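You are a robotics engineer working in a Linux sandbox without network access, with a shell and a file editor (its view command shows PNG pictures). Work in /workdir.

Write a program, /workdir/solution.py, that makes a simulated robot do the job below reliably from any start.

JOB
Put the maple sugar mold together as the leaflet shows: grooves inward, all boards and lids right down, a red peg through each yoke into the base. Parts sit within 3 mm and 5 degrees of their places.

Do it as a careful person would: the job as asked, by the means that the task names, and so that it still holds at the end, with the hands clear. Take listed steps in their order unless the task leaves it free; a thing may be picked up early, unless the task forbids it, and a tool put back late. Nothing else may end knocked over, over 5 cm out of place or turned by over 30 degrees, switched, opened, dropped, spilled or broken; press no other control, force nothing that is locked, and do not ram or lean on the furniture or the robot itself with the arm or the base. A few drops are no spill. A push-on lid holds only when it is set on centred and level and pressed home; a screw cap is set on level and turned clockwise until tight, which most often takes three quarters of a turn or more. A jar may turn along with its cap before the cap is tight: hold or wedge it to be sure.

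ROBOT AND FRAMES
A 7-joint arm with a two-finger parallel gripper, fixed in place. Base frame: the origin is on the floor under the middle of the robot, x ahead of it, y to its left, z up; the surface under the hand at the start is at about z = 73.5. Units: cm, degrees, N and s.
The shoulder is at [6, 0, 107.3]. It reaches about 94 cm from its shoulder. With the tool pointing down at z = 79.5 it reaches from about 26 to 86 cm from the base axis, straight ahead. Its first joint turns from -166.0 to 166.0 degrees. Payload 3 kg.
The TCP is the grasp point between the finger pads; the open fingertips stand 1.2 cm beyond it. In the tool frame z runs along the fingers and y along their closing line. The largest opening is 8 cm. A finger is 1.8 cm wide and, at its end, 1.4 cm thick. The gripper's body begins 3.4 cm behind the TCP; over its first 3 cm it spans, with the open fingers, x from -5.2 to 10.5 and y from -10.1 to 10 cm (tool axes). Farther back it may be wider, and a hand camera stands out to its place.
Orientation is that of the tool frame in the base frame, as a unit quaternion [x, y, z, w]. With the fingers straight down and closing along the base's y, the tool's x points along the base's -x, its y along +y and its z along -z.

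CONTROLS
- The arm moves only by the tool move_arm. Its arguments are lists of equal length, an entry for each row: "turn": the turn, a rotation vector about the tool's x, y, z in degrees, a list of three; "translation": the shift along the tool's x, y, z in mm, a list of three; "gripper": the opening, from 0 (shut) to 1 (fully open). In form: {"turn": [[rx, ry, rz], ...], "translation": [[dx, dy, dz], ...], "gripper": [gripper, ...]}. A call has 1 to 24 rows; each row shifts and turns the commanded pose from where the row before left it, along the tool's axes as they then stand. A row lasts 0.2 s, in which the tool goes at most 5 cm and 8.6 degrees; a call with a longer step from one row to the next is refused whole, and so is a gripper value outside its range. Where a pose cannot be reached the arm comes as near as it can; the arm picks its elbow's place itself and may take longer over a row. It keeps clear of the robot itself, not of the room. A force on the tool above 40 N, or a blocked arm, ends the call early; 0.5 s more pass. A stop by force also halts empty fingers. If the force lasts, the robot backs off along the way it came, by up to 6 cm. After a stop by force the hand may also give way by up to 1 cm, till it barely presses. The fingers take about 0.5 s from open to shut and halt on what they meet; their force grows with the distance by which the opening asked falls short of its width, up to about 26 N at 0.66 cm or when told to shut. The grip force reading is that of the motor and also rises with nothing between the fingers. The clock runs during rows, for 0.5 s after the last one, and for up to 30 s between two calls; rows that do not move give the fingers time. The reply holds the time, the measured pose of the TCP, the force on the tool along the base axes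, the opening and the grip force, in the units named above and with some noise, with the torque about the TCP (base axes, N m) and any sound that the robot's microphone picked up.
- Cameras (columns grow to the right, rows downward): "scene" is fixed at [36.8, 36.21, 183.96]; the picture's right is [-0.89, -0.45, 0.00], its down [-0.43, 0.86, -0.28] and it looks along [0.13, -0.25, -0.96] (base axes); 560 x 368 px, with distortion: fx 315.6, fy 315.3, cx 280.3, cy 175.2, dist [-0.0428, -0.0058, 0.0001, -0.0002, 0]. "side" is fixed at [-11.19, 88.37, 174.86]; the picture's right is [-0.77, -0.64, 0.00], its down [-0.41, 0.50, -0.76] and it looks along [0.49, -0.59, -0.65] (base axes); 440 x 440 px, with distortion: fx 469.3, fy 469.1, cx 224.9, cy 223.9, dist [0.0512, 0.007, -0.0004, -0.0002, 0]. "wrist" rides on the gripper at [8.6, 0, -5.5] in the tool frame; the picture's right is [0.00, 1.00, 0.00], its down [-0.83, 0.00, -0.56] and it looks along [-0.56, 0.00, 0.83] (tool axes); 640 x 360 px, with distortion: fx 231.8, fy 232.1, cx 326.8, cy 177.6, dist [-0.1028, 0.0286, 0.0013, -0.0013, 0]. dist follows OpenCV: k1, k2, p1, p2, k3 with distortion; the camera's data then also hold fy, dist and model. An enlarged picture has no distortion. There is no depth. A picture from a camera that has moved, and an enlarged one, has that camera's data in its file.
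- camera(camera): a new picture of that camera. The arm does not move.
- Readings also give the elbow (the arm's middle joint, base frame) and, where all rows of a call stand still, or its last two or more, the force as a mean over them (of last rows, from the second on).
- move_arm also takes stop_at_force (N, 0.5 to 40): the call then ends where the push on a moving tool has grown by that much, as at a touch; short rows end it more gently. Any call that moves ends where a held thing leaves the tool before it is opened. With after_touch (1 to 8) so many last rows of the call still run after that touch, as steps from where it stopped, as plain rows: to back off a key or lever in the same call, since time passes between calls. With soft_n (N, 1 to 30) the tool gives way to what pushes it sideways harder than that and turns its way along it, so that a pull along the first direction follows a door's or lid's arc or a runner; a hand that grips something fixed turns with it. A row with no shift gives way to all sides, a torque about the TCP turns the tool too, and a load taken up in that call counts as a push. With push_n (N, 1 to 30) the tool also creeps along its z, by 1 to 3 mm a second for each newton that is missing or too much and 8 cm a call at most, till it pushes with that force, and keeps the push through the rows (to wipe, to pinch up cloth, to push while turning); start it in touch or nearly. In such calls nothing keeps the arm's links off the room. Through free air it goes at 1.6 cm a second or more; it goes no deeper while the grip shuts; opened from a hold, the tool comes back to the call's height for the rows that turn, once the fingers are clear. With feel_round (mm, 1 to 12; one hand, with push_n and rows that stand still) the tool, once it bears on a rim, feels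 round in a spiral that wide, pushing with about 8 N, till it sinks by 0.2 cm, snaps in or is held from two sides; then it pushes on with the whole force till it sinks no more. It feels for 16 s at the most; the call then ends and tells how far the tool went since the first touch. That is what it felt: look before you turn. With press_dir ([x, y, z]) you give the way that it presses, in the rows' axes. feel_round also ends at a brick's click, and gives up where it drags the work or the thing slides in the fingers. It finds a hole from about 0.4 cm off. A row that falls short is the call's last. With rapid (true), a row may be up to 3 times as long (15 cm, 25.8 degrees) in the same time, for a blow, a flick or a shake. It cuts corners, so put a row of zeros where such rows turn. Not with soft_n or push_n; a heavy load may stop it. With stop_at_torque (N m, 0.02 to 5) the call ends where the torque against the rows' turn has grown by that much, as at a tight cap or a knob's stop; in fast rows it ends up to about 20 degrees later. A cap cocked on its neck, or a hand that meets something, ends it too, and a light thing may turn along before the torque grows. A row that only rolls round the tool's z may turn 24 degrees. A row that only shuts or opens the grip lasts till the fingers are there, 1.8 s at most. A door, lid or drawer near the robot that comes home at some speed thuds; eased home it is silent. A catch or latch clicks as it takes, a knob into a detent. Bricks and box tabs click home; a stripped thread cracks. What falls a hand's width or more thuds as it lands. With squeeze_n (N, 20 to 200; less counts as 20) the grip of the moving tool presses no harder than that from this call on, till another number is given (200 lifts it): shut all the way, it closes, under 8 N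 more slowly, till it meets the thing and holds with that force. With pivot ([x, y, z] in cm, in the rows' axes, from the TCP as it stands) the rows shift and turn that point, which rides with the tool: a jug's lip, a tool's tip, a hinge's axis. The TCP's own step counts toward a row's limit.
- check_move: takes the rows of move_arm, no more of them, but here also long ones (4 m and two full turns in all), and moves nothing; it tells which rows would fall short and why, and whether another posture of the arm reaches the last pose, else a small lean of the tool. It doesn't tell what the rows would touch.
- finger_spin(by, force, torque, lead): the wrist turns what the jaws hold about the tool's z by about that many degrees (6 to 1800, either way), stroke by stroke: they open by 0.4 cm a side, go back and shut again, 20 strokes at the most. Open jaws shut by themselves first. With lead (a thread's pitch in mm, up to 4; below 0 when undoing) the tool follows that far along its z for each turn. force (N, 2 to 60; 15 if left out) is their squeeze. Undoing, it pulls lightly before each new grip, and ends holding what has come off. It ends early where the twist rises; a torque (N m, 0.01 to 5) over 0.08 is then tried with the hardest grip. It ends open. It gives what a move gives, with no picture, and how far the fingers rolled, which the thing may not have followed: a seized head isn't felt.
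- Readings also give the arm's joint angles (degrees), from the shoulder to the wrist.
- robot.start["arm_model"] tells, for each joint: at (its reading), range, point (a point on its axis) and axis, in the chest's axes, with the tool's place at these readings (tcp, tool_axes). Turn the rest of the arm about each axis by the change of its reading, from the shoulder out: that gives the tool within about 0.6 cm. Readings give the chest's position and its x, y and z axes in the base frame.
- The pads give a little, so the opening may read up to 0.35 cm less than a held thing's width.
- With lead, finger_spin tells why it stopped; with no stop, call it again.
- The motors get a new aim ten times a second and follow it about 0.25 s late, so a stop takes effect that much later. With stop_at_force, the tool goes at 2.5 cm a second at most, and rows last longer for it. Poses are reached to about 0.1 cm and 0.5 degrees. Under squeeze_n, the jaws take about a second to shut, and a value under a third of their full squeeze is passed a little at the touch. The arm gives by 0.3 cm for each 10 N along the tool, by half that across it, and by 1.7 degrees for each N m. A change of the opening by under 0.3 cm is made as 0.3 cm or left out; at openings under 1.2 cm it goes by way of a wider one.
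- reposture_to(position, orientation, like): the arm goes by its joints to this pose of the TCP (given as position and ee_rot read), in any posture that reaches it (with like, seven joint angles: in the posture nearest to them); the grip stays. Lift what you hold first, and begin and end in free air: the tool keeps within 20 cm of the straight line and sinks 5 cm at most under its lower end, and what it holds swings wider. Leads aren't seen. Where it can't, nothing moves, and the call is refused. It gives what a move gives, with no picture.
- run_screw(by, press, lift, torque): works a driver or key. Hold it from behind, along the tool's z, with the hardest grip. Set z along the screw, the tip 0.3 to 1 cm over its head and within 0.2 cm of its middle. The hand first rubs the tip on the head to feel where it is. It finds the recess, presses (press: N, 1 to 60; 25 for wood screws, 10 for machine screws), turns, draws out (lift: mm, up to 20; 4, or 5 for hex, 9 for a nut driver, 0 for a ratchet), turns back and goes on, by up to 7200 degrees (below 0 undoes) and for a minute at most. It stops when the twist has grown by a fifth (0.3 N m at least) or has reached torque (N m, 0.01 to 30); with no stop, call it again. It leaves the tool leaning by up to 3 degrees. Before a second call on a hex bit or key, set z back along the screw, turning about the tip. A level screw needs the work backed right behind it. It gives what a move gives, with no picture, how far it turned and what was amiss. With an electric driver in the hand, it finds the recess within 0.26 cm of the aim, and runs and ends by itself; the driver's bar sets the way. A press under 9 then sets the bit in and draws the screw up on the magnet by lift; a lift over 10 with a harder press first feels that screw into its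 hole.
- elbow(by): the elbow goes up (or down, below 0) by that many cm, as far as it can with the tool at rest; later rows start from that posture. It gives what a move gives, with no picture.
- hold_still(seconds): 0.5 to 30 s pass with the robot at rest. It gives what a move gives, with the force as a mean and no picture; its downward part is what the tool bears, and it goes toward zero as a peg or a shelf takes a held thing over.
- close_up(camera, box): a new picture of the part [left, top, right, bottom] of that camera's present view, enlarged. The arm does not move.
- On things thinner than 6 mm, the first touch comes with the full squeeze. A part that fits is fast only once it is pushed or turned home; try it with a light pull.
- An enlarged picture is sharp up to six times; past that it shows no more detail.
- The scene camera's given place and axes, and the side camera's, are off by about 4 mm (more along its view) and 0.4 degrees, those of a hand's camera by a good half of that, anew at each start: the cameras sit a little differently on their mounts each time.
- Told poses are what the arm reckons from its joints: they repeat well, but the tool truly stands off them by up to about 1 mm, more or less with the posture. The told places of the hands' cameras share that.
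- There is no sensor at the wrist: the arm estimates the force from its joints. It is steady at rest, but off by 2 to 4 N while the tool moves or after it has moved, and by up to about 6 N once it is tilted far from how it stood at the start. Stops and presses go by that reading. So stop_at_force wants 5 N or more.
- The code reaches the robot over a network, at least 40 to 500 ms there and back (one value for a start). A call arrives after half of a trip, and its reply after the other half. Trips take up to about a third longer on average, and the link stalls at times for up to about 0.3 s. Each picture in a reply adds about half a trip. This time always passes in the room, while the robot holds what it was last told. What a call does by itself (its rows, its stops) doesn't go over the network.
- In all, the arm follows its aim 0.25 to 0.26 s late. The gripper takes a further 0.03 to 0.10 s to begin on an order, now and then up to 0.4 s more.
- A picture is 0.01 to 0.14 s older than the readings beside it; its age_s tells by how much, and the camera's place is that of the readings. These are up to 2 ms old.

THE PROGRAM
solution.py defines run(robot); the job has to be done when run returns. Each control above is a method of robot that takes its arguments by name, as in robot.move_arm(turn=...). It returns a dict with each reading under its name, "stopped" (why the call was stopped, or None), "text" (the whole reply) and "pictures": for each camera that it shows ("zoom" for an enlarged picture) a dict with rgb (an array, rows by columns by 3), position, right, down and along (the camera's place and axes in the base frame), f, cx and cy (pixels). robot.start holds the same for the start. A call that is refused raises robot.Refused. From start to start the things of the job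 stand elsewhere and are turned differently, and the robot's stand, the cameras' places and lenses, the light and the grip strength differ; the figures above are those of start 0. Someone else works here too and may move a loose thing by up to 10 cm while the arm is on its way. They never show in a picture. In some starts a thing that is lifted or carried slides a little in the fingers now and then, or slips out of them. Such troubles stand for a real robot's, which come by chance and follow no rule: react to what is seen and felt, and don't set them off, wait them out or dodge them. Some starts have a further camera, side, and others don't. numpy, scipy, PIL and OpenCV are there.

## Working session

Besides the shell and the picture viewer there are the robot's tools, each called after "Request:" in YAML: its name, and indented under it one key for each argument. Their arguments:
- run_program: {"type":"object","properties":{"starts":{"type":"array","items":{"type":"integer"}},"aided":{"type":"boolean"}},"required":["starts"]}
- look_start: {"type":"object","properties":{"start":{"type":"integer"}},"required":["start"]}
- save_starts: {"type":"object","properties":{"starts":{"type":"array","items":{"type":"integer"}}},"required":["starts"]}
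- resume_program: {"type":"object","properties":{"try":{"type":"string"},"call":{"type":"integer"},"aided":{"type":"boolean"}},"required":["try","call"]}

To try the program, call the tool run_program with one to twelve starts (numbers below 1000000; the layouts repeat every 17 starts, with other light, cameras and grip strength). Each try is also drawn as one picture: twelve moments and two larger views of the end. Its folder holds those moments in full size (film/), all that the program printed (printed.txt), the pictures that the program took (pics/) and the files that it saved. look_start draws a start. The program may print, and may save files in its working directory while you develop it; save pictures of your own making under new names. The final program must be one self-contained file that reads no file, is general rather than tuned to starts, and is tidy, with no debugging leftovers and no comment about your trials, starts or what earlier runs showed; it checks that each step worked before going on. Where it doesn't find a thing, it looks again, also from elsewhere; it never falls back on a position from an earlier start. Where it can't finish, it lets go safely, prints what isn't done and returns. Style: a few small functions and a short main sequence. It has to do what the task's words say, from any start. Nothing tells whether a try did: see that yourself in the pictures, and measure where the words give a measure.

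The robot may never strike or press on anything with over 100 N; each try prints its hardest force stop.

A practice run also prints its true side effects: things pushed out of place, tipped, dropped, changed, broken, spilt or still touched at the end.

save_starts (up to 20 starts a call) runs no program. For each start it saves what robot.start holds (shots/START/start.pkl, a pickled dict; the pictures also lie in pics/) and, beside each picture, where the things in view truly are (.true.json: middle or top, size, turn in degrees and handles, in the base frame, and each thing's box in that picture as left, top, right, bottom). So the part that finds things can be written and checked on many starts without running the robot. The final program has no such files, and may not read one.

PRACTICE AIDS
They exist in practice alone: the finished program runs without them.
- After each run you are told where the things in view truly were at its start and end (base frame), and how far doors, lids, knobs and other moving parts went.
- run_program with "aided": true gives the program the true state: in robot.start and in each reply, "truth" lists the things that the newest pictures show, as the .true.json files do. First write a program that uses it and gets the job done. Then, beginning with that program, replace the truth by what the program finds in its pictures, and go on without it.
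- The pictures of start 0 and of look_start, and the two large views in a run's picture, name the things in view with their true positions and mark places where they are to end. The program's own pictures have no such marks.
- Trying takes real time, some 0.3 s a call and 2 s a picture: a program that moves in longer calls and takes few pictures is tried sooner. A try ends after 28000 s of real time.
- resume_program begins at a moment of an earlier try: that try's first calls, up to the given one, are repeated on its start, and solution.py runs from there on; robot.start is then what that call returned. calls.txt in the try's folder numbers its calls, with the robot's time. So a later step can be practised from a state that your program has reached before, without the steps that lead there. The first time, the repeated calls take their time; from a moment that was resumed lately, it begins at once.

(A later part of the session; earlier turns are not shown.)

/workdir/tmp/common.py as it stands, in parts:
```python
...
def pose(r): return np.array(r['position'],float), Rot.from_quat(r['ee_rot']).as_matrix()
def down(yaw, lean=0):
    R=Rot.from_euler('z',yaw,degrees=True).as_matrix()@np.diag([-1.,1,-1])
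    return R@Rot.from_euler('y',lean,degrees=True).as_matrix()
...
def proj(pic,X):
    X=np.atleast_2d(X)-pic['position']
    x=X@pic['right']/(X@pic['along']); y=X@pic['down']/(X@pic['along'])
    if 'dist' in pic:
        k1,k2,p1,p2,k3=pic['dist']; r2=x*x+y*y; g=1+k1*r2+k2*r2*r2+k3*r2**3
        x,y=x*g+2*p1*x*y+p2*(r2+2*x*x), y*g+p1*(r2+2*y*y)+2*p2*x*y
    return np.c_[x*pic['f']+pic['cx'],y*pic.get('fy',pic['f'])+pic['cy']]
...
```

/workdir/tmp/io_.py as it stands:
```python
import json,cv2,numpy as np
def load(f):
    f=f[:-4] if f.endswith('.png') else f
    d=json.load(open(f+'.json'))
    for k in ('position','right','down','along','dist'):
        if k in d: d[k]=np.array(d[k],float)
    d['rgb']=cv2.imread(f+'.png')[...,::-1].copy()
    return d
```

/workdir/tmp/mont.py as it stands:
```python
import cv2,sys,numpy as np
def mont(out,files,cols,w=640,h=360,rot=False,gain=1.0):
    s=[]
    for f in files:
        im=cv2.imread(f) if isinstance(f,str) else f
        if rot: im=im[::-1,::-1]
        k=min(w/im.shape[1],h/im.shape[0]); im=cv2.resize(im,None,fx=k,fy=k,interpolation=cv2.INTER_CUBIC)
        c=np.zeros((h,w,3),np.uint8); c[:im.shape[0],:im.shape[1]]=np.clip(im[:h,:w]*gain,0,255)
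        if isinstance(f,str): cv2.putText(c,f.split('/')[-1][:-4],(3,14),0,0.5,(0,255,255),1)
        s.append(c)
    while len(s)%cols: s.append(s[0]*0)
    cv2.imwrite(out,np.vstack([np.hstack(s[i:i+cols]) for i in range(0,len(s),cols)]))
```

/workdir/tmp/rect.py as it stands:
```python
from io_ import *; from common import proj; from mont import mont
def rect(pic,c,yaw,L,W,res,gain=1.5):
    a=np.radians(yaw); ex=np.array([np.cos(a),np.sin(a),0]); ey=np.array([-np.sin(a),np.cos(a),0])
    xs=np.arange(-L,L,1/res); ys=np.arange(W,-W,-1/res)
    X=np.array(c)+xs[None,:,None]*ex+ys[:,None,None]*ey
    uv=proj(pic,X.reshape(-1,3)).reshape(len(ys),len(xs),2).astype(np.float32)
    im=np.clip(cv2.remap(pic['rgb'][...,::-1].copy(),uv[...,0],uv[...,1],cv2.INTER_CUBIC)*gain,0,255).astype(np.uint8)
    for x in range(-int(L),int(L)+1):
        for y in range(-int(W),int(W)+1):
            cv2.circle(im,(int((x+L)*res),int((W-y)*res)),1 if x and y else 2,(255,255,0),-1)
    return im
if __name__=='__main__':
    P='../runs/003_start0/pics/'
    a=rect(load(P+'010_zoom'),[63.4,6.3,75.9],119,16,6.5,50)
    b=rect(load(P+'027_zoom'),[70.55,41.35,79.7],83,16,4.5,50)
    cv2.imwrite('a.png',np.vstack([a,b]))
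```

View /workdir/tmp/a.png

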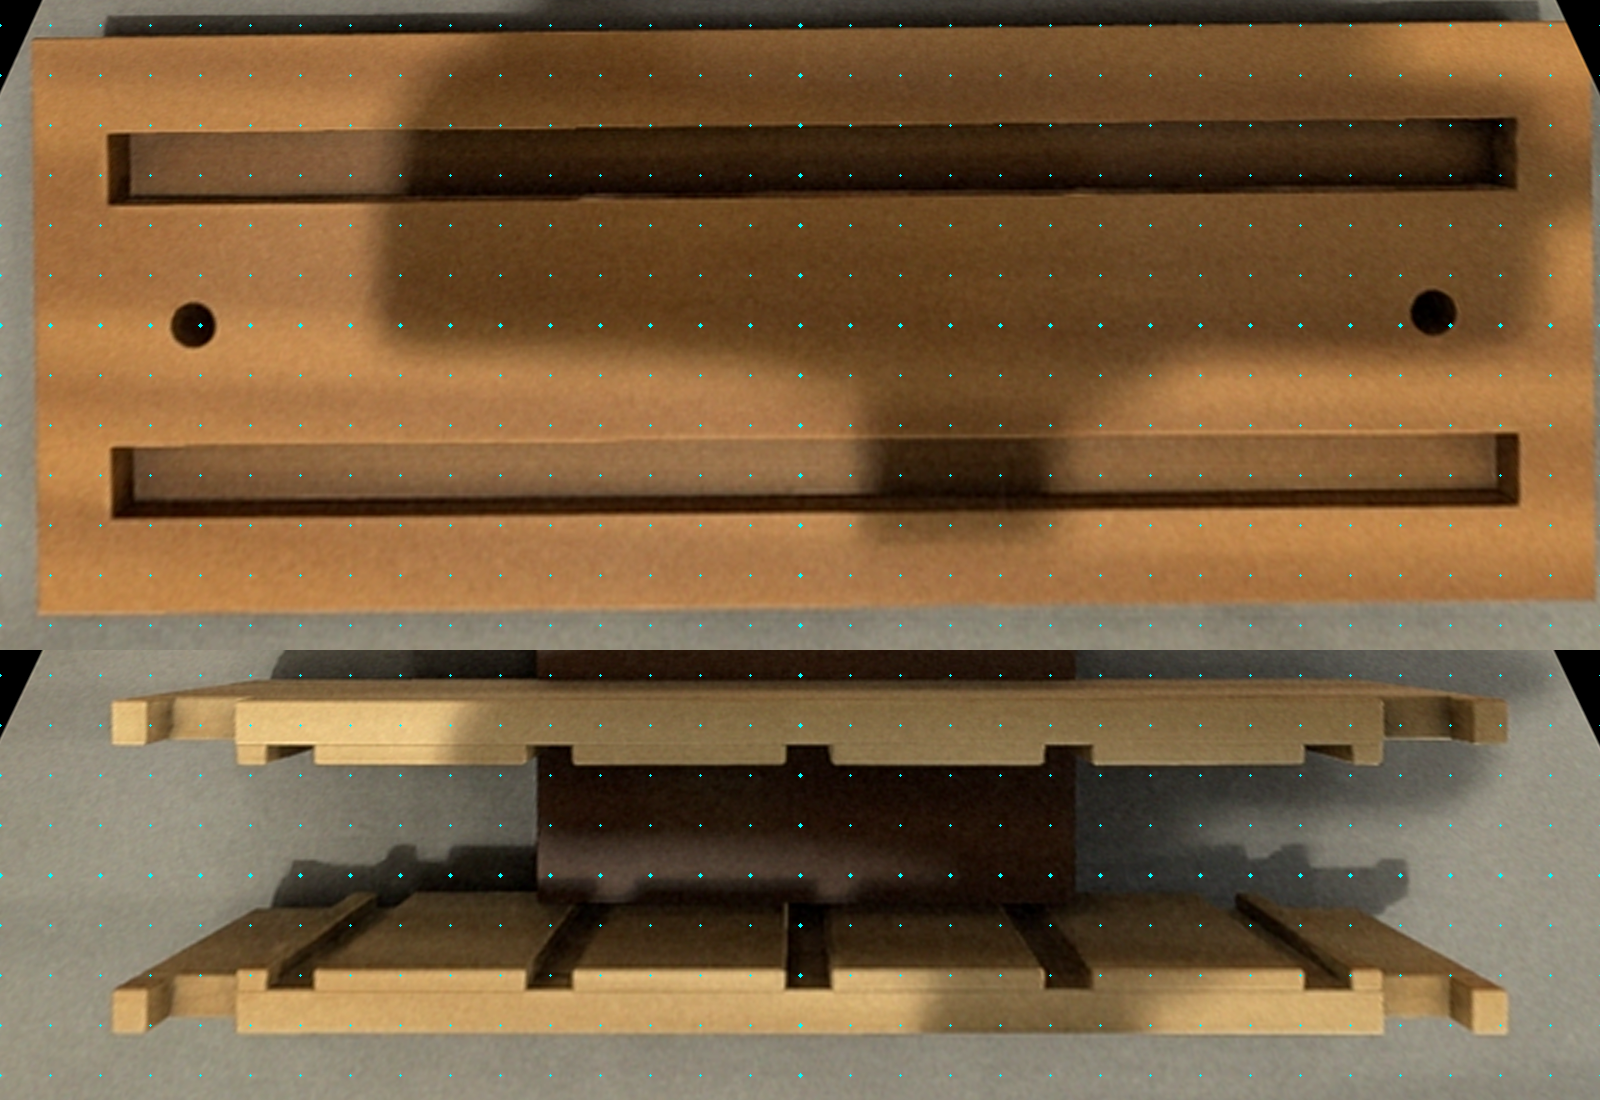

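Request:
save_starts:
  starts: [17,19,24,34,36,41]

```text
shots/17: start.pkl, pics/000_scene.true.json, pics/000_wrist.true.json, pics/000_side.true.json
shots/19: start.pkl, pics/000_scene.true.json, pics/000_wrist.true.json, pics/000_side.true.json
shots/24: start.pkl, pics/000_scene.true.json, pics/000_wrist.true.json, pics/000_side.true.json
shots/34: start.pkl, pics/000_scene.true.json, pics/000_wrist.true.json, pics/000_side.true.json
shots/36: start.pkl, pics/000_scene.true.json, pics/000_wrist.true.json, pics/000_side.true.json
shots/41: start.pkl, pics/000_scene.true.json, pics/000_wrist.true.json, pics/000_side.true.json
```

```bash
cd /workdir; cat > tmp/truth.py <<'EOF'
import json,pickle,numpy as np,collections
def things(s):
    T={}
    for c in ['scene','side','wrist']:
        try:
            for t in json.load(open(f'/workdir/shots/{s}/pics/000_{c}.true.json'))['things']:
                T[(t['name'],tuple(t['centre']))]=t
        except FileNotFoundError: pass
    g=collections.defaultdict(list)
    for t in T.values(): g[t['name']].append(t)
    return g
EOF
cd tmp; python3 -c "
from truth import *
for s in [0,17,34,2,19,36,7,24,41]:
    g=things(s); d=pickle.load(open(f'../shots/{s}/start.pkl','rb'))
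    print(s,g['sugar mold base'][0]['centre'],g['sugar mold base'][0]['yaw'],[(t['centre'],t['yaw']) for t in g['grooved side board']],d['position'],d['pictures']['scene']['position'],d['pictures']['wrist']['f'],list(d['pictures']))
for s in range(17):
    g=things(s); o=[]
    b=g['grooved side board']
    for t,u in (b,b[::-1]):
        p=np.array(t['centre'][:2])-[6,0]; a=np.radians(t['yaw']); e=np.array([np.cos(a),np.sin(a)]); n=np.array([-e[1],e[0]])
        o.append((round(np.linalg.norm(p),1),round(abs(p@n),1),round(abs(p@e),1),round((np.array(u['centre'][:2])-t['centre'][:2])@n,1)))
    B=g['sugar mold base'][0]; a=np.radians(B['yaw']); p=np.array(B['centre'][:2])-[6,0]
    print(s,np.array(o).tolist(),'lid',round(max(np.hypot(t['centre'][0]-6,t['centre'][1]) for t in g['press lid']),1),'base end',[round(float(np.linalg.norm(p+k*12.4*np.array([np.cos(a),np.sin(a)])))) for k in (-1,1)], 'rel yaw',round((B['yaw']-np.degrees(np.arctan2(p[1],p[0]))+90)%180-90))
"
```

```text
0 [63.4, 6.3, 74.7] 119.0 [([73.2, 41.0, 76.9], -97.0), ([67.9, 41.7, 76.9], 83.0)] [42.75, -34.51, 101.88] [ 36.8   36.21 183.96] 231.8 ['scene', 'wrist', 'side']
17 [63.4, 6.3, 74.7] 119.0 [([73.2, 41.0, 76.9], -97.0), ([67.9, 41.7, 76.9], 83.0)] [37.35, 30.93, 104.48] [ 22.67  39.87 216.8 ] 231.8 ['scene', 'wrist', 'side']
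34 [63.4, 6.3, 74.7] 119.0 [([73.2, 41.0, 76.9], -97.0), ([67.9, 41.7, 76.9], 83.0)] [43.86, 28.72, 101.15] [ 80.33  31.19 183.84] 231.8 ['scene', 'wrist', 'side']
2 [62.2, 18.8, 74.7] -159.0 [([74.4, 55.3, 76.9], -69.0), ([69.3, 53.4, 76.9], 111.0)] [46.58, -21.0, 108.49] [ 20.63  18.82 185.88] 231.8 ['scene', 'wrist', 'side']
19 [62.2, 18.8, 74.7] -159.0 [([74.4, 55.3, 76.9], -69.0), ([69.3, 53.4, 76.9], 111.0)] [43.83, -19.32, 105.0] [ 33.87  33.57 188.99] 231.8 ['scene', 'wrist', 'side']
36 [62.2, 18.8, 74.7] -159.0 [([74.4, 55.3, 76.9], -69.0), ([69.3, 53.4, 76.9], 111.0)] [43.93, -22.46, 102.02] [ 34.94  10.82 189.37] 231.8 ['scene', 'wrist', 'side']
7 [73.2, 12.5, 74.7] -91.0 [([81.0, 47.9, 76.9], -84.0), ([75.6, 47.3, 76.9], 96.0)] [49.02, -2.09, 108.4] [ 40.5   -9.39 185.7 ] 231.8 ['scene', 'wrist', 'side']
24 [73.2, 12.5, 74.7] -91.0 [([81.0, 47.9, 76.9], -84.0), ([75.6, 47.3, 76.9], 96.0)] [44.27, 28.67, 100.0] [ 38.6   19.   188.15] 231.8 ['scene', 'wrist', 'side']
41 [73.2, 12.5, 74.7] -91.0 [([81.0, 47.9, 76.9], -84.0), ([75.6, 47.3, 76.9], 96.0)] [43.58, 16.6, 107.02] [ 48.2  25.3 189.8] 231.8 ['scene', 'wrist', 'side']
0 [[78.7, 61.7, 48.9, -5.3], [74.6, 56.4, 48.9, -5.3]] lid 78.9 base end [64, 54] rel yaw -67
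1 [[80.2, 76.4, 24.6, -5.4], [75.0, 70.9, 24.5, -5.4]] lid 76.8 base end [43, 68] rel yaw 12
2 [[88.0, 83.7, 27.1, -5.4], [82.8, 78.2, 27.2, -5.4]] lid 74.0 base end [72, 47] rel yaw 3
3 [[80.2, 65.4, 46.4, -5.4], [75.7, 59.9, 46.2, -5.4]] lid 75.0 base end [66, 44] rel yaw -25
4 [[85.8, 74.9, 42.0, -5.4], [81.1, 69.4, 42.0, -5.4]] lid 72.0 base end [43, 67] rel yaw 8
5 [[82.5, 69.6, 44.3, -5.4], [78.0, 64.2, 44.4, -5.4]] lid 82.4 base end [61, 61] rel yaw 90
6 [[81.7, 64.8, 49.7, -5.4], [77.5, 59.4, 49.8, -5.4]] lid 76.7 base end [45, 70] rel yaw 5
7 [[89.0, 79.6, 39.8, -5.4], [84.2, 74.2, 39.8, -5.4]] lid 86.3 base end [72, 67] rel yaw 78
8 [[83.2, 75.2, 35.6, -5.5], [78.3, 69.7, 35.6, -5.5]] lid 78.6 base end [48, 69] rel yaw 31
9 [[82.1, 44.2, 69.1, -5.4], [79.3, 38.8, 69.2, -5.4]] lid 69.5 base end [64, 61] rel yaw 83
10 [[78.8, 65.5, 43.7, -5.4], [74.3, 60.1, 43.7, -5.4]] lid 78.9 base end [69, 45] rel yaw 12
11 [[74.8, 73.7, 13.0, -5.5], [69.4, 68.2, 13.0, -5.5]] lid 80.6 base end [59, 36] rel yaw -20
12 [[77.0, 59.6, 48.8, -5.4], [72.9, 54.2, 48.8, -5.4]] lid 68.2 base end [56, 51] rel yaw 78
13 [[77.4, 67.0, 38.6, -5.4], [72.7, 61.6, 38.6, -5.4]] lid 71.2 base end [45, 69] rel yaw 17
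14 [[81.3, 57.7, 57.3, -5.4], [77.5, 52.2, 57.2, -5.4]] lid 74.1 base end [64, 61] rel yaw 84
15 [[80.8, 65.7, 47.1, -5.4], [76.4, 60.3, 47.0, -5.4]] lid 67.5 base end [41, 66] rel yaw -9
16 [[77.6, 55.6, 54.1, -5.4], [73.8, 50.1, 54.1, -5.4]] lid 72.2 base end [39, 64] rel yaw -1
```

```bash
cd /workdir; cat >> tmp/common.py <<'EOF'
class A:
    def __init__(s,robot):
        s.robot=robot; s.r=robot.start; s.p,s.R=pose(s.r); s.g=1.0
    def go(s,p=None,R=None,g=None,still=1,step=4.,**kw):
        p=s.p if p is None else np.array(p,float); R=s.R if R is None else R; s.g=s.g if g is None else g
        rv=Rot.from_matrix(s.R.T@R).as_rotvec()
        n=int(max(1,np.ceil(np.linalg.norm(p-s.p)/step),np.ceil(np.degrees(np.linalg.norm(rv))/8)))
        T=[];U=[]
        for i in range(n):
            Ri=s.R@Rot.from_rotvec(rv*i/n).as_matrix()
            T.append(list(Ri.T@(p-s.p)/n*10));U.append(list(np.degrees(rv)/n))
        T+=[[0,0,0]]*still;U+=[[0,0,0]]*still
        for i in range(0,len(T),24):
            s.r=s.robot.move_arm(turn=U[i:i+24],translation=T[i:i+24],gripper=[s.g]*len(T[i:i+24]),**kw)
        s.p,s.R=p,R
        return s.r
    def err(s,tag=''):
        p,R=pose(s.r); r=s.r
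        print(tag,'t',r['clock'],'dp',np.round(p-s.p,2),'dR',np.round(np.degrees(Rot.from_matrix(R@s.R.T).as_rotvec()),2),'F',r['wrist_force'],'T',r['wrist_torque'],'g',r['grip_width'],r['finger_force'],r['stopped'],'q',r['joint angles'])
    def hold(s,t=0.5): s.r=s.robot.hold_still(seconds=t)
EOF
cat tmp/common.py > solution.py; cat >> solution.py <<'EOF'
def run(robot):
    a=A(robot)
    a.go([48.7,-14.7,84],down(-153+180+90),still=0); a.err('move'); a.hold(); a.err('hold'); a.hold(2); a.err('hold2')
    a.go(R=down(-63),still=0); a.err('rot');  a.hold(); a.err('hold')
    a.go(R=down(-63+90),still=2); a.err('rot');  a.hold(); a.err('hold')
    for k in range(4):
        a.go(a.p+[0.03,0,0]); a.err('small')
    for k in range(3):
        a.go(R=down(27+0.2*(k+1))); a.err('smallrot')
    a.go(R=down(-63+180),g=0.4); a.err()
    a.go(R=down(-63+90-90+90),g=0.4); a.err()
    # yoke long axis 27 deg -> tool x along 27
    a.go([48.7,-14.7,76.8],step=2); a.err('down')
    robot.camera(camera='wrist')
    a.go(g=0,still=3); a.err('grip')
    a.go([48.7,-14.7,86]); a.err('up')
    robot.camera(camera='wrist'); robot.close_up(camera='wrist',box=[160,100,480,280])
    pic=robot.start['pictures']['side']; u,v=proj(pic,a.p+[0,0,6])[0]
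    robot.close_up(camera='side',box=[int(u-50),int(v-50),int(u+50),int(v+50)])
    a.go([48.7,-14.7,77.8]); a.err('dn')
    a.go([48.7,-14.7,75.8],step=0.5,still=0,stop_at_force=6); a.err('touch'); print(a.r['text'])
    a.hold(); a.err('hold')
    p=pose(a.r)[0]; print(p)
    a.p=p; a.go(still=2); a.err('zero')
    a.go(a.p+[0,0,1]); a.err('up1')
    a.go(a.p+[0,0,-1]); a.err('dn1')
    a.go(g=0.4,still=2); a.go(a.p+[0,0,12]); a.err()
    # peg
    a.go([50.5,-33.3,90],down(-29+90)); a.go([50.5,-33.3,82.0],step=2); a.err('peg'); robot.camera(camera='wrist')
    a.go(g=0,still=3); a.err('grip'); a.go(a.p+[0,0,7],step=1); a.err('up')
    robot.camera(camera='wrist'); robot.close_up(camera='wrist',box=[160,60,480,240])
    u,v=proj(pic,a.p+[0,0,0])[0]
    robot.close_up(camera='side',box=[int(u-37),int(v-37),int(u+37),int(v+37)])
    a.go(a.p+[0,0,-7],step=1); a.err('dn'); a.go(g=0.5,still=2); a.go(a.p+[0,0,8])
    # lid
    a.go([67.5,-16.7,88],down(2)); a.go([67.5,-16.7,76.7],step=2); a.err('lid'); robot.camera(camera='wrist')
    a.go(g=0,still=3); a.err('grip'); a.go(a.p+[0,0,12],step=2); a.err('up')
    robot.camera(camera='wrist'); robot.close_up(camera='wrist',box=[160,100,480,280])
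    p0=a.p.copy()
    a.go([45,30,112]); a.go([45,30,125],down(40,-75)); a.err('show')
    robot.camera(camera='side'); robot.camera(camera='scene')
    for c in('side','scene'):
        u,v=proj(robot.start['pictures'][c],a.p)[0]; print(u,v)
        try: robot.close_up(camera=c,box=[int(u-50),int(v-50),int(u+50),int(v+50)])
        except robot.Refused as e: print(e)
    a.go([45,30,112],down(2)); a.go(p0); a.go(a.p+[0,0,-12],step=2); a.go(g=0.5,still=2); a.go(a.p+[0,0,12])
    # cross
    a.go([51.1,29.7,90],down(-11),g=0.25); a.go([51.1,29.7,78.5],step=2); a.err('cross'); robot.camera(camera='wrist')
    a.go(g=0,still=3); a.err('grip'); a.go(a.p+[0,0,8],step=1); a.err('up')
    robot.camera(camera='wrist'); robot.close_up(camera='wrist',box=[160,100,480,280])
    a.go(a.p+[0,0,-8],step=1); a.err('dn'); a.go(g=0.25,still=2); a.go(a.p+[0,0,12])
    # side
    a.go([67.9,41.7,90],down(83),g=0.35); a.go([67.9,41.7,79],step=2); a.err('side'); robot.camera(camera='wrist')
    a.go(g=0,still=3); a.err('grip'); 
    a.go(a.p+[-1,0,0],step=.3); a.err('drag'); a.go(a.p+[1,0,0],step=.3); a.err('drag')
    a.go(a.p+[0,0,8],step=1); a.err('up')
    robot.camera(camera='wrist'); robot.close_up(camera='wrist',box=[0,0,640,360])
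    a.go(a.p+[0,0,-8],step=1); a.err('dn'); a.go(g=0.35,still=2); a.go(a.p+[0,0,12])
EOF
```

```text
(no output)
```

Request:
run_program:
  starts: [0]

```text
start 0: the program ran to its end; ended at 118 s after 82 calls; force stops 0; side effects: none; picture: runs/005_start0/film.png
truly, at the start (base frame, cm): sugar mold base middle [63.4, 6.3, 74.7], turned 119.0 degrees; grooved side board middle [73.2, 41.0, 76.9], turned -97.0 degrees; grooved side board middle [67.9, 41.7, 76.9], turned 83.0 degrees; cross board middle [54.4, 46.2, 76.5], turned -101.0 degrees; cross board middle [53.5, 42.1, 76.5], turned -101.0 degrees; cross board middle [52.7, 38.0, 76.5], turned -101.0 degrees; cross board middle [51.9, 33.9, 76.5], turned -101.0 degrees; cross board middle [51.1, 29.7, 76.5], turned -101.0 degrees; dark yoke middle [48.7, -14.7, 75.1], turned -63.0 degrees; red peg middle [50.5, -33.3, 78.4], turned -119.0 degrees; dark yoke middle [56.1, -24.2, 75.1], turned -49.0 degrees; red peg middle [54.9, -35.7, 78.4], turned -119.0 degrees; press lid middle [67.5, -16.7, 75.3], turned -88.0 degrees; press lid middle [67.4, -28.1, 75.3], turned -91.0 degrees; press lid middle [81.8, -16.8, 75.3], turned -75.0 degrees; press lid middle [79.4, -28.9, 75.3], turned -57.0 degrees
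truly, at the end (base frame, cm): sugar mold base middle [63.4, 6.3, 74.7], turned 119.0 degrees; grooved side board middle [73.2, 41.0, 76.9], turned -97.0 degrees; grooved side board middle [67.9, 41.6, 76.9], turned 83.0 degrees; cross board middle [54.4, 46.2, 76.5], turned -101.0 degrees; cross board middle [53.5, 42.1, 76.5], turned -101.0 degrees; cross board middle [52.7, 38.0, 76.5], turned -101.0 degrees; cross board middle [51.9, 33.9, 76.5], turned -101.0 degrees; cross board middle [51.1, 29.7, 76.5], turned -101.0 degrees; dark yoke middle [48.7, -14.7, 75.1], turned -63.0 degrees; red peg middle [50.5, -33.3, 78.4], turned -119.0 degrees; dark yoke middle [56.1, -24.2, 75.1], turned -49.0 degrees; red peg middle [54.9, -35.7, 78.4], turned -119.0 degrees; press lid middle [67.5, -16.7, 75.3], turned -88.0 degrees; press lid middle [67.4, -28.1, 75.3], turned -91.0 degrees; press lid middle [81.8, -16.8, 75.3], turned -75.0 degrees; press lid middle [79.4, -28.9, 75.3], turned -57.0 degrees
126.2, 2.9, 37.3, -99.8]
dn t 55.7 dp [-0.04  0.04  0.  ] dR [-0.22  0.14 -0.07] F [-0.9, 1.4, -0.5] T [-0.17, -0.15, 0.01] g 1.72 25.6 None q [-31.0, 25.4, -5.5, 125.8, 4.5, 28.9, -100.8]
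lid t 62.6 dp [-0.01 -0.01  0.06] dR [-0.11 -0.12 -0.05] F [1.4, -0.6, -0.3] T [0.09, 0.16, -0.02] g 4.02 0.1 None q [-8.4, 42.1, -6.8, 105.5, 8.3, 32.8, -22.5]
grip t 64.3 dp [-0.01 -0.01  0.05] dR [-0.11 -0.12 -0.05] F [0.9, -0.6, -0.5] T [0.09, 0.13, -0.03] g 1.72 25.8 None q [-8.4, 42.2, -6.8, 105.4, 8.3, 32.8, -22.5]
up t 66.2 dp [-0.03  0.05  0.  ] dR [-0.11 -0.   -0.05] F [1.3, -0.8, -0.5] T [0.1, 0.11, -0.02] g 1.72 26.5 None q [-7.1, 28.6, -8.7, 107.6, 5.8, 44.2, -20.9]
show t 73.2 dp [ 0.07 -0.07  0.04] dR [ 0.12  0.09 -0.23] F [-0.3, -1.5, -1.2] T [0.07, 0.02, -0.13] g 1.72 26.1 None q [42.0, -29.8, -6.2, 157.3, -6.0, -22.6, 1.9]
196.77786842593645 153.22318291389462
255.96538115213804 217.40400769814102
cross t 90.9 dp [ 0.01  0.   -0.02] dR [0.14 0.22 0.09] F [-0.2, 0.2, -0.3] T [0.04, 0.04, 0.07] g 2.03 0.0 None q [28.8, 28.7, 4.1, 127.8, -4.2, 23.8, 47.1]
grip t 92.6 dp [ 0.01 -0.01 -0.02] dR [0.14 0.22 0.09] F [-0.2, 0.2, -0.2] T [0.03, 0.01, 0.07] g 0.74 26.1 None q [28.7, 28.6, 4.1, 127.8, -4.2, 23.8, 47.2]
up t 94.9 dp [0.01 0.   0.  ] dR [0.03 0.34 0.09] F [1.0, 0.6, -0.5] T [0.02, 0.16, -0.05] g 0.74 25.9 None q [27.8, 17.7, 5.4, 129.3, -2.5, 33.3, 46.0]
dn t 97.6 dp [0.02 0.   0.  ] dR [0.14 0.22 0.09] F [1.2, 0.7, -1.7] T [-0.04, 0.13, 0.1] g 0.74 25.3 None q [28.7, 28.6, 4.1, 127.8, -4.2, 23.9, 47.1]
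side t 105.5 dp [0.01 0.04 0.06] dR [-0.08  0.09  0.03] F [0.6, 2.5, 0.7] T [-0.27, -0.01, -0.01] g 2.85 0.0 None q [23.6, 58.0, 14.8, 72.2, -16.1, 51.9, -41.4]
grip t 107.2 dp [0.01 0.03 0.07] dR [-0.08  0.09  0.03] F [0.9, 2.7, 0.7] T [-0.23, 0.08, 0.01] g 1.29 26.2 None q [23.6, 58.0, 14.8, 72.2, -16.1, 51.9, -41.3]
drag t 108.7 dp [ 0.06 -0.02  0.09] dR [-0.09 -0.08  0.03] F [4.1, 1.3, 0.9] T [0.0, 0.24, 0.04] g 1.29 26.3 None q [23.5, 56.2, 14.8, 75.6, -16.2, 50.2, -40.6]
drag t 110.3 dp [-0.02  0.03  0.06] dR [-0.08  0.09  0.03] F [0.2, 1.1, 0.9] T [-0.01, 0.21, 0.04] g 1.29 26.7 None q [23.6, 57.9, 14.8, 72.2, -16.0, 51.9, -41.3]
up t 112.7 dp [ 0.03 -0.01  0.04] dR [-0.08  0.09  0.03] F [0.8, -0.4, -2.3] T [0.06, 0.06, 0.06] g 1.29 25.5 None q [22.6, 50.2, 16.2, 74.0, -14.7, 57.9, -41.9]
dn t 115.3 dp [0.03 0.04 0.06] dR [-0.08  0.09  0.03] F [1.5, -0.2, -1.4] T [0.08, 0.13, 0.0] g 1.29 26.0 None q [23.6, 58.0, 14.7, 72.2, -16.0, 51.9, -41.4]
```

```bash
cd /workdir; d=$(ls -d runs/* | tail -1); echo $d; cut -c1-175 $d/printed.txt | sed 's/  */ /g'; ls $d/pics/*.png | xargs -n1 basename | tr '\n' ' '
```

```text
runs/005_start0
move t 3.6 dp [-0.04 0.04 0.02] dR [-0.1 0.06 0.07] F [1.0, 0.1, 0.6] T [-0.07, 0.12, 0.05] g 8.0 0.1 None q [-28.1, 10.5, 8.4, 146.7, -4.4, 23.0, -132.8]
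hold t 4.7 dp [-0.05 0.01 0.05] dR [-0.1 0.06 -0.09] F [1.0, 0.1, 0.5] T [-0.08, 0.12, 0.05] g 8.0 0.0 None q [-28.1, 10.4, 8.5, 146.7, -4.2, 23.0, -132.8]
hold2 t 7.2 dp [-0.05 0.01 0.05] dR [-0.1 0.06 -0.09] F [1.1, 0.2, 0.6] T [-0.08, 0.14, 0.05] g 8.0 0.0 None q [-28.1, 10.5, 8.5, 146.7, -4.2, 23.0, -132.8]
rot t 12.4 dp [-0.05 -0.02 0.06] dR [-0.06 -0.1 -0.34] F [2.0, 1.5, -1.2] T [-0.08, 0.2, 0.04] g 8.0 0.0 None q [-2.3, 10.7, -15.6, 146.8, 7.3, 22.9, 39.0]
hold t 13.5 dp [-0.04 -0.02 0.06] dR [-0.06 -0.1 -0.09] F [1.9, 1.5, -1.2] T [-0.07, 0.19, 0.03] g 8.0 0.0 None q [-2.3, 10.7, -15.5, 146.8, 7.3, 22.9, 38.8]
rot t 16.9 dp [-0.01 -0.01 0.05] dR [ 0.11 0.03 -0.07] F [0.6, 1.5, -0.4] T [-0.08, 0.11, -0.07] g 8.0 0.0 None q [-15.6, 10.4, -3.2, 146.6, 1.6, 23.1, -47.1]
hold t 17.9 dp [-0.01 -0.01 0.05] dR [ 0.11 0.03 -0.07] F [0.5, 1.3, -0.4] T [-0.06, 0.1, -0.07] g 8.0 0.1 None q [-15.6, 10.4, -3.2, 146.6, 1.6, 23.1, -47.1]
small t 18.9 dp [-0.04 -0.01 0.05] dR [ 0.11 0.03 -0.07] F [0.5, 1.2, -0.4] T [-0.06, 0.11, -0.07] g 8.0 0.1 None q [-15.6, 10.4, -3.2, 146.6, 1.6, 23.1, -47.1]
small t 19.9 dp [-0.07 -0.01 0.05] dR [ 0.11 0.03 -0.07] F [0.5, 1.2, -0.5] T [-0.06, 0.1, -0.08] g 8.0 0.0 None q [-15.6, 10.4, -3.2, 146.6, 1.6, 23.1, -47.1]
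small t 20.9 dp [-0.1 -0.01 0.05] dR [ 0.11 0.03 -0.07] F [0.6, 1.3, -0.4] T [-0.06, 0.12, -0.07] g 8.0 0.1 None q [-15.6, 10.4, -3.2, 146.6, 1.6, 23.1, -47.1]
small t 21.9 dp [-0.04 0.05 0.07] dR [ 0.11 0.03 -0.07] F [0.7, 0.8, 0.0] T [-0.05, 0.09, -0.07] g 8.0 0.1 None q [-15.5, 10.5, -3.2, 146.5, 1.6, 23.2, -47.0]
smallrot t 22.8 dp [-0.04 0.04 0.07] dR [ 0.11 0.03 -0.27] F [0.8, 1.0, -0.1] T [-0.06, 0.1, -0.06] g 8.0 0.1 None q [-15.5, 10.5, -3.2, 146.5, 1.6, 23.2, -47.0]
smallrot t 23.8 dp [-0.04 0.04 0.07] dR [0.11 0.03 0.01] F [0.3, 0.5, 0.0] T [-0.02, 0.01, -0.06] g 8.0 0.1 None q [-15.6, 10.5, -3.1, 146.5, 1.6, 23.2, -47.5]
smallrot t 24.8 dp [-0.04 0.04 0.07] dR [ 0.11 0.03 -0.19] F [0.4, 0.5, 0.0] T [-0.01, 0.01, -0.05] g 8.0 0.0 None q [-15.6, 10.5, -3.1, 146.5, 1.6, 23.2, -47.5]
 t 27.9 dp [-0.02 0.04 0.08] dR [-0.26 0.02 0.07] F [1.5, 0.4, 0.9] T [-0.13, 0.11, 0.04] g 3.2 0.0 None q [-28.4, 10.6, 8.8, 146.5, -4.7, 23.1, -132.4]
 t 31.1 dp [-0.04 -0.04 0.09] dR [ 0.11 0.03 -0.04] F [1.6, 0.9, -1.3] T [-0.04, 0.29, 0.09] g 3.2 0.0 None q [-15.8, 10.5, -3.0, 146.4, 1.6, 23.2, -47.2]
down t 32.7 dp [-0.08 -0.07 0.04] dR [0.11 0.03 0.07] F [1.4, 1.5, -0.7] T [-0.16, 0.18, 0.09] g 3.2 0.1 None q [-16.9, 22.9, -1.6, 144.5, 3.2, 12.8, -48.6]
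grip t 34.4 dp [-0.08 -0.06 0.04] dR [0.11 0.03 0.07] F [1.6, 1.5, -0.6] T [-0.16, 0.2, 0.09] g 1.52 26.2 None q [-16.9, 22.9, -1.6, 144.5, 3.2, 12.8, -48.6]
up t 35.8 dp [-0.11 -0.02 0.04] dR [0.11 0.03 0.07] F [1.8, -0.2, 1.5] T [0.07, 0.24, -0.06] g 1.52 26.2 None q [-15.8, 7.1, -3.1, 146.9, 1.0, 26.1, -46.9]
dn t 37.5 dp [-0.05 -0.04 0.07] dR [0.11 0.03 0.07] F [0.7, 2.3, -2.2] T [-0.24, 0.14, 0.13] g 1.52 26.0 None q [-16.7, 21.0, -1.8, 144.9, 3.0, 14.1, -48.4]
touch t 38.9 dp [-0.04 -0.03 1.03] dR [0.11 0.03 0.07] F [0.5, 1.3, -1.0] T [-0.11, 0.06, -0.01] g 1.52 25.9 stopped in row 4: the force on the tool changed by as much as was
clock: 38.9
position: [48.66, -14.73, 76.83]
ee_rot: [-0.234, 0.972, 0.001, 0.0]
wrist_force: [0.5, 1.3, -1.0]
wrist_torque: [-0.11, 0.06, -0.01]
grip_width: 1.52
finger_force: 25.9
joint angles: [-16.9, 22.9, -1.6, 144.4, 3.1, 12.8, -48.4]
elbow: [25.0, -6.0, 133.21]
joints allow a turn about the tool's z of: [210.0, -210.0]
chest position: [0.01, 0.0, 107.3]
chest axes: [[1.0, 0.0, 0.0], [0.0, 1.0, 0.0], [0.0, 0.0, 1.0]]
stopped in row 4: the force on the tool changed by as much as was asked; the commanded pose now lies on the row's line, as far along as the tool got
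hold t 40.0 dp [-0.03 -0.03 1.02] dR [0.11 0.03 0.07] F [0.4, 1.6, -0.9] T [-0.13, 0.05, -0.03] g 1.52 25.9 None q [-16.9, 23.0, -1.6, 144.4, 3.1, 12.8, -48.5]
[ 48.67 -14.73 76.82]
zero t 41.2 dp [0. 0. 0.01] dR [0.11 0.03 0.07] F [0.6, 1.5, -0.8] T [-0.14, 0.06, -0.02] g 1.52 26.0 None q [-16.9, 22.9, -1.6, 144.4, 3.1, 12.8, -48.5]
up1 t 42.1 dp [-0.01 0. 0.01] dR [0.11 0.03 0.07] F [-0.1, 0.9, 0.2] T [-0.09, -0.08, -0.08] g 1.52 25.8 None q [-16.8, 21.1, -1.8, 144.9, 2.9, 14.1, -48.3]
dn1 t 43.1 dp [-0.02 -0.01 0. ] dR [0.11 0.03 0.07] F [0.7, 0.5, -0.2] T [0.0, 0.01, 0.0] g 1.52 26.1 None q [-17.0, 22.9, -1.5, 144.4, 3.1, 12.7, -48.4]
 t 45.9 dp [-0.07 0.03 -0.03] dR [0.11 0.03 0.07] F [2.0, 1.1, -0.6] T [-0.04, 0.15, 0.03] g 3.24 0.1 None q [-15.8, 2.8, -3.2, 146.8, 0.4, 30.4, -46.4]
peg t 49.2 dp [-0.01 0.01 0.02] dR [-0.22 0.14 -0.07] F [0.4, 1.3, -0.2] T [-0.1, 0.13, 0.07] g 3.24 0.1 None q [-30.6, 25.5, -5.8, 125.7, 4.8, 29.0, -101.0]
grip t 50.9 dp [-0.01 0.01 0.03] dR [-0.22 0.14 -0.07] F [0.2, 1.5, -0.1] T [-0.11, 0.1, 0.06] g 1.72 26.0 None q [-30.6, 25.4, -5.8, 125.7, 4.8, 29.0, -101.0]
up t 53.1 dp [-0.04 -0.01 -0.01] dR [-0.22 0.14 -0.07] F [1.8, 1.5, -0.9] T [-0.18, 0.22, -0.1] g 1.72 25.8 None q [-30.0, 16.7, -6.7, 126.2, 2.9, 37.3, -99.8]
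dn t 55.7 dp [-0.04 0.04 0. ] dR [-0.22 0.14 -0.07] F [-0.9, 1.4, -0.5] T [-0.17, -0.15, 0.01] g 1.72 25.6 None q [-31.0, 25.4, -5.5, 125.8, 4.5, 28.9, -100.8]
lid t 62.6 dp [-0.01 -0.01 0.06] dR [-0.11 -0.12 -0.05] F [1.4, -0.6, -0.3] T [0.09, 0.16, -0.02] g 4.02 0.1 None q [-8.4, 42.1, -6.8, 105.5, 8.3, 32.8, -22.5]
grip t 64.3 dp [-0.01 -0.01 0.05] dR [-0.11 -0.12 -0.05] F [0.9, -0.6, -0.5] T [0.09, 0.13, -0.03] g 1.72 25.8 None q [-8.4, 42.2, -6.8, 105.4, 8.3, 32.8, -22.5]
up t 66.2 dp [-0.03 0.05 0. ] dR [-0.11 -0. -0.05] F [1.3, -0.8, -0.5] T [0.1, 0.11, -0.02] g 1.72 26.5 None q [-7.1, 28.6, -8.7, 107.6, 5.8, 44.2, -20.9]
show t 73.2 dp [ 0.07 -0.07 0.04] dR [ 0.12 0.09 -0.23] F [-0.3, -1.5, -1.2] T [0.07, 0.02, -0.13] g 1.72 26.1 None q [42.0, -29.8, -6.2, 157.3, -6.0, -22.6, 1.9]
196.77786842593645 153.22318291389462
255.96538115213804 217.40400769814102
cross t 90.9 dp [ 0.01 0. -0.02] dR [0.14 0.22 0.09] F [-0.2, 0.2, -0.3] T [0.04, 0.04, 0.07] g 2.03 0.0 None q [28.8, 28.7, 4.1, 127.8, -4.2, 23.8, 47.1]
grip t 92.6 dp [ 0.01 -0.01 -0.02] dR [0.14 0.22 0.09] F [-0.2, 0.2, -0.2] T [0.03, 0.01, 0.07] g 0.74 26.1 None q [28.7, 28.6, 4.1, 127.8, -4.2, 23.8, 47.2]
up t 94.9 dp [0.01 0. 0. ] dR [0.03 0.34 0.09] F [1.0, 0.6, -0.5] T [0.02, 0.16, -0.05] g 0.74 25.9 None q [27.8, 17.7, 5.4, 129.3, -2.5, 33.3, 46.0]
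dn t 97.6 dp [0.02 0. 0. ] dR [0.14 0.22 0.09] F [1.2, 0.7, -1.7] T [-0.04, 0.13, 0.1] g 0.74 25.3 None q [28.7, 28.6, 4.1, 127.8, -4.2, 23.9, 47.1]
side t 105.5 dp [0.01 0.04 0.06] dR [-0.08 0.09 0.03] F [0.6, 2.5, 0.7] T [-0.27, -0.01, -0.01] g 2.85 0.0 None q [23.6, 58.0, 14.8, 72.2, -16.1, 51.9, -41.4]
grip t 107.2 dp [0.01 0.03 0.07] dR [-0.08 0.09 0.03] F [0.9, 2.7, 0.7] T [-0.23, 0.08, 0.01] g 1.29 26.2 None q [23.6, 58.0, 14.8, 72.2, -16.1, 51.9, -41.3]
drag t 108.7 dp [ 0.06 -0.02 0.09] dR [-0.09 -0.08 0.03] F [4.1, 1.3, 0.9] T [0.0, 0.24, 0.04] g 1.29 26.3 None q [23.5, 56.2, 14.8, 75.6, -16.2, 50.2, -40.6]
drag t 110.3 dp [-0.02 0.03 0.06] dR [-0.08 0.09 0.03] F [0.2, 1.1, 0.9] T [-0.01, 0.21, 0.04] g 1.29 26.7 None q [23.6, 57.9, 14.8, 72.2, -16.0, 51.9, -41.3]
up t 112.7 dp [ 0.03 -0.01 0.04] dR [-0.08 0.09 0.03] F [0.8, -0.4, -2.3] T [0.06, 0.06, 0.06] g 1.29 25.5 None q [22.6, 50.2, 16.2, 74.0, -14.7, 57.9, -41.9]
dn t 115.3 dp [0.03 0.04 0.06] dR [-0.08 0.09 0.03] F [1.5, -0.2, -1.4] T [0.08, 0.13, 0.0] g 1.29 26.0 None q [23.6, 58.0, 14.7, 72.2, -16.0, 51.9, -41.4]
000_scene.png 000_side.png 000_wrist.png 023_wrist.png 026_wrist.png 027_zoom.png 028_zoom.png 042_wrist.png 045_wrist.png 046_zoom.png 047_zoom.png 055_wrist.png 058_wrist.png 059_zoom.png 063_side.png 064_scene.png 065_zoom.png 066_zoom.png 076_wrist.png 080_wrist.png 081_zoom.png 088_wrist.png 094_wrist.png 095_zoom.png 
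```

```bash
cd /workdir/tmp; python3 -c "
from mont import *
P='../runs/005_start0/pics/'
mont('a.png',[P+x+'.png' for x in '023_wrist 027_zoom 045_wrist 046_zoom 059_zoom 081_zoom 076_wrist 094_wrist'.split()],2,gain=1.5)
mont('b.png',[P+x+'.png' for x in '028_zoom 047_zoom 065_zoom 066_zoom'.split()],4,w=420,h=420,gain=1.3)
"
```

```text
(no output)
```

View /workdir/tmp/a.png

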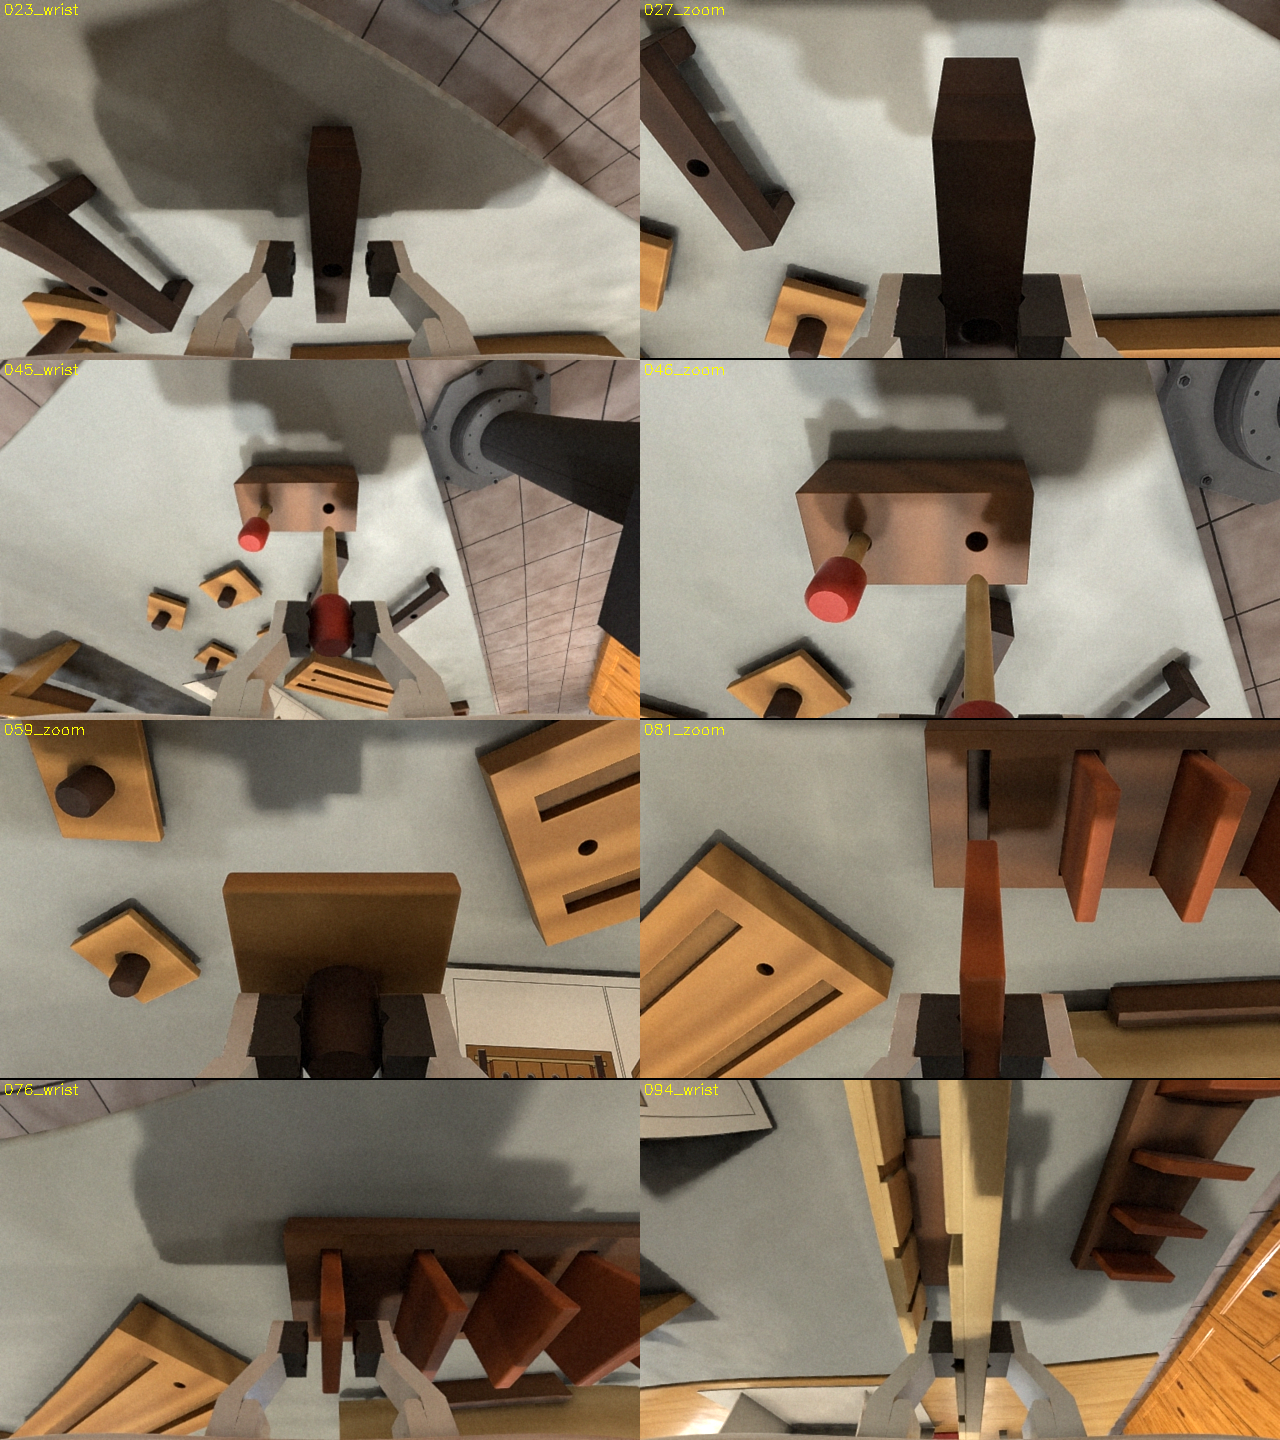

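View /workdir/tmp/b.png

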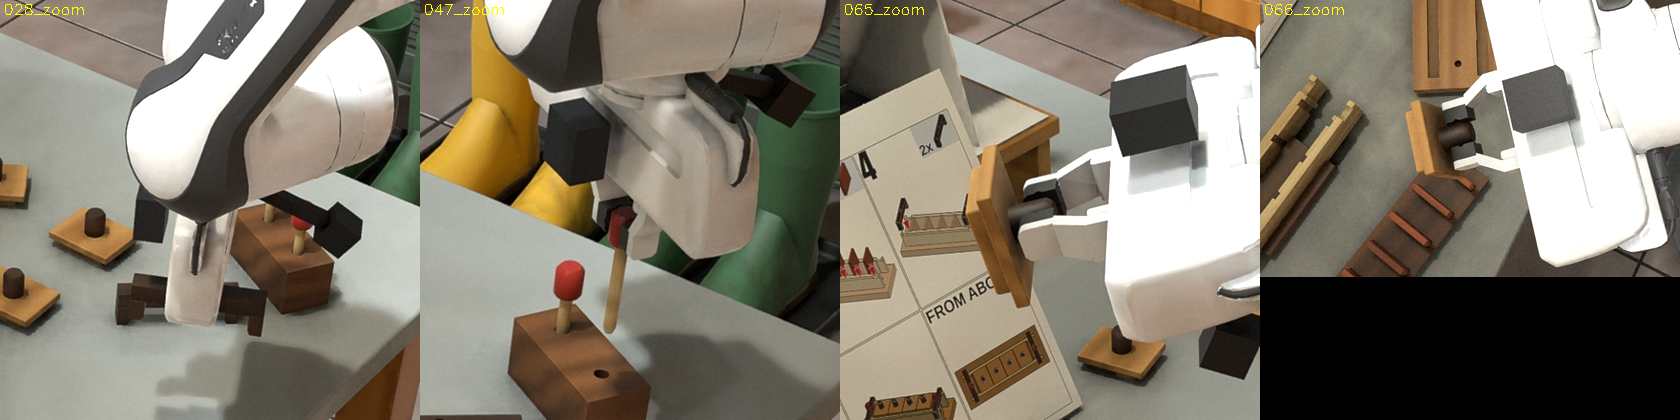

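```bash
cd /workdir/tmp; python3 -c "
from rect import *
import pickle
from scipy.spatial.transform import Rotation as Rot
M=[]
for s in range(17):
    d=pickle.load(open(f'../shots/{s}/start.pkl','rb')); p=d['pictures']['wrist']
    R=np.array(d['arm_model']['tool_axes']).T
    Rc=np.c_[p['right'],p['down'],p['along']]
    M.append(np.r_[R.T@(p['position']-d['position']),np.degrees((Rot.from_matrix(R.T@Rc)*Rot.from_matrix([[0,-1,0],[1,0,0],[0,0,1]]).inv()).as_rotvec())])
print(np.mean(M,0).round(3),np.std(M,0).round(3))
P='../runs/003_start0/pics/'
a=rect(load(P+'050_zoom'),[52.7,38,75.5],79,11,4.5,36,2)
b=rect(load(P+'036_zoom'),[70.55,41.35,75.9],83,11,4.5,36,2)
c=rect(load(P+'068_zoom'),[52.7,-34.5,78.1],-29,11,4.5,36,1.6)
d=rect(load(P+'064_zoom'),[48.7,-14.7,76.7],27,11,4.5,36,2)
cv2.imwrite('a.png',np.vstack([np.hstack([a,b]),np.hstack([c,d])]))
"
```

```text
[ 8.5650e+00 -3.0000e-03 -5.5130e+00  1.0000e-03 -3.4238e+01  6.0000e-03] [0.033 0.018 0.026 0.052 0.031 0.043]
```

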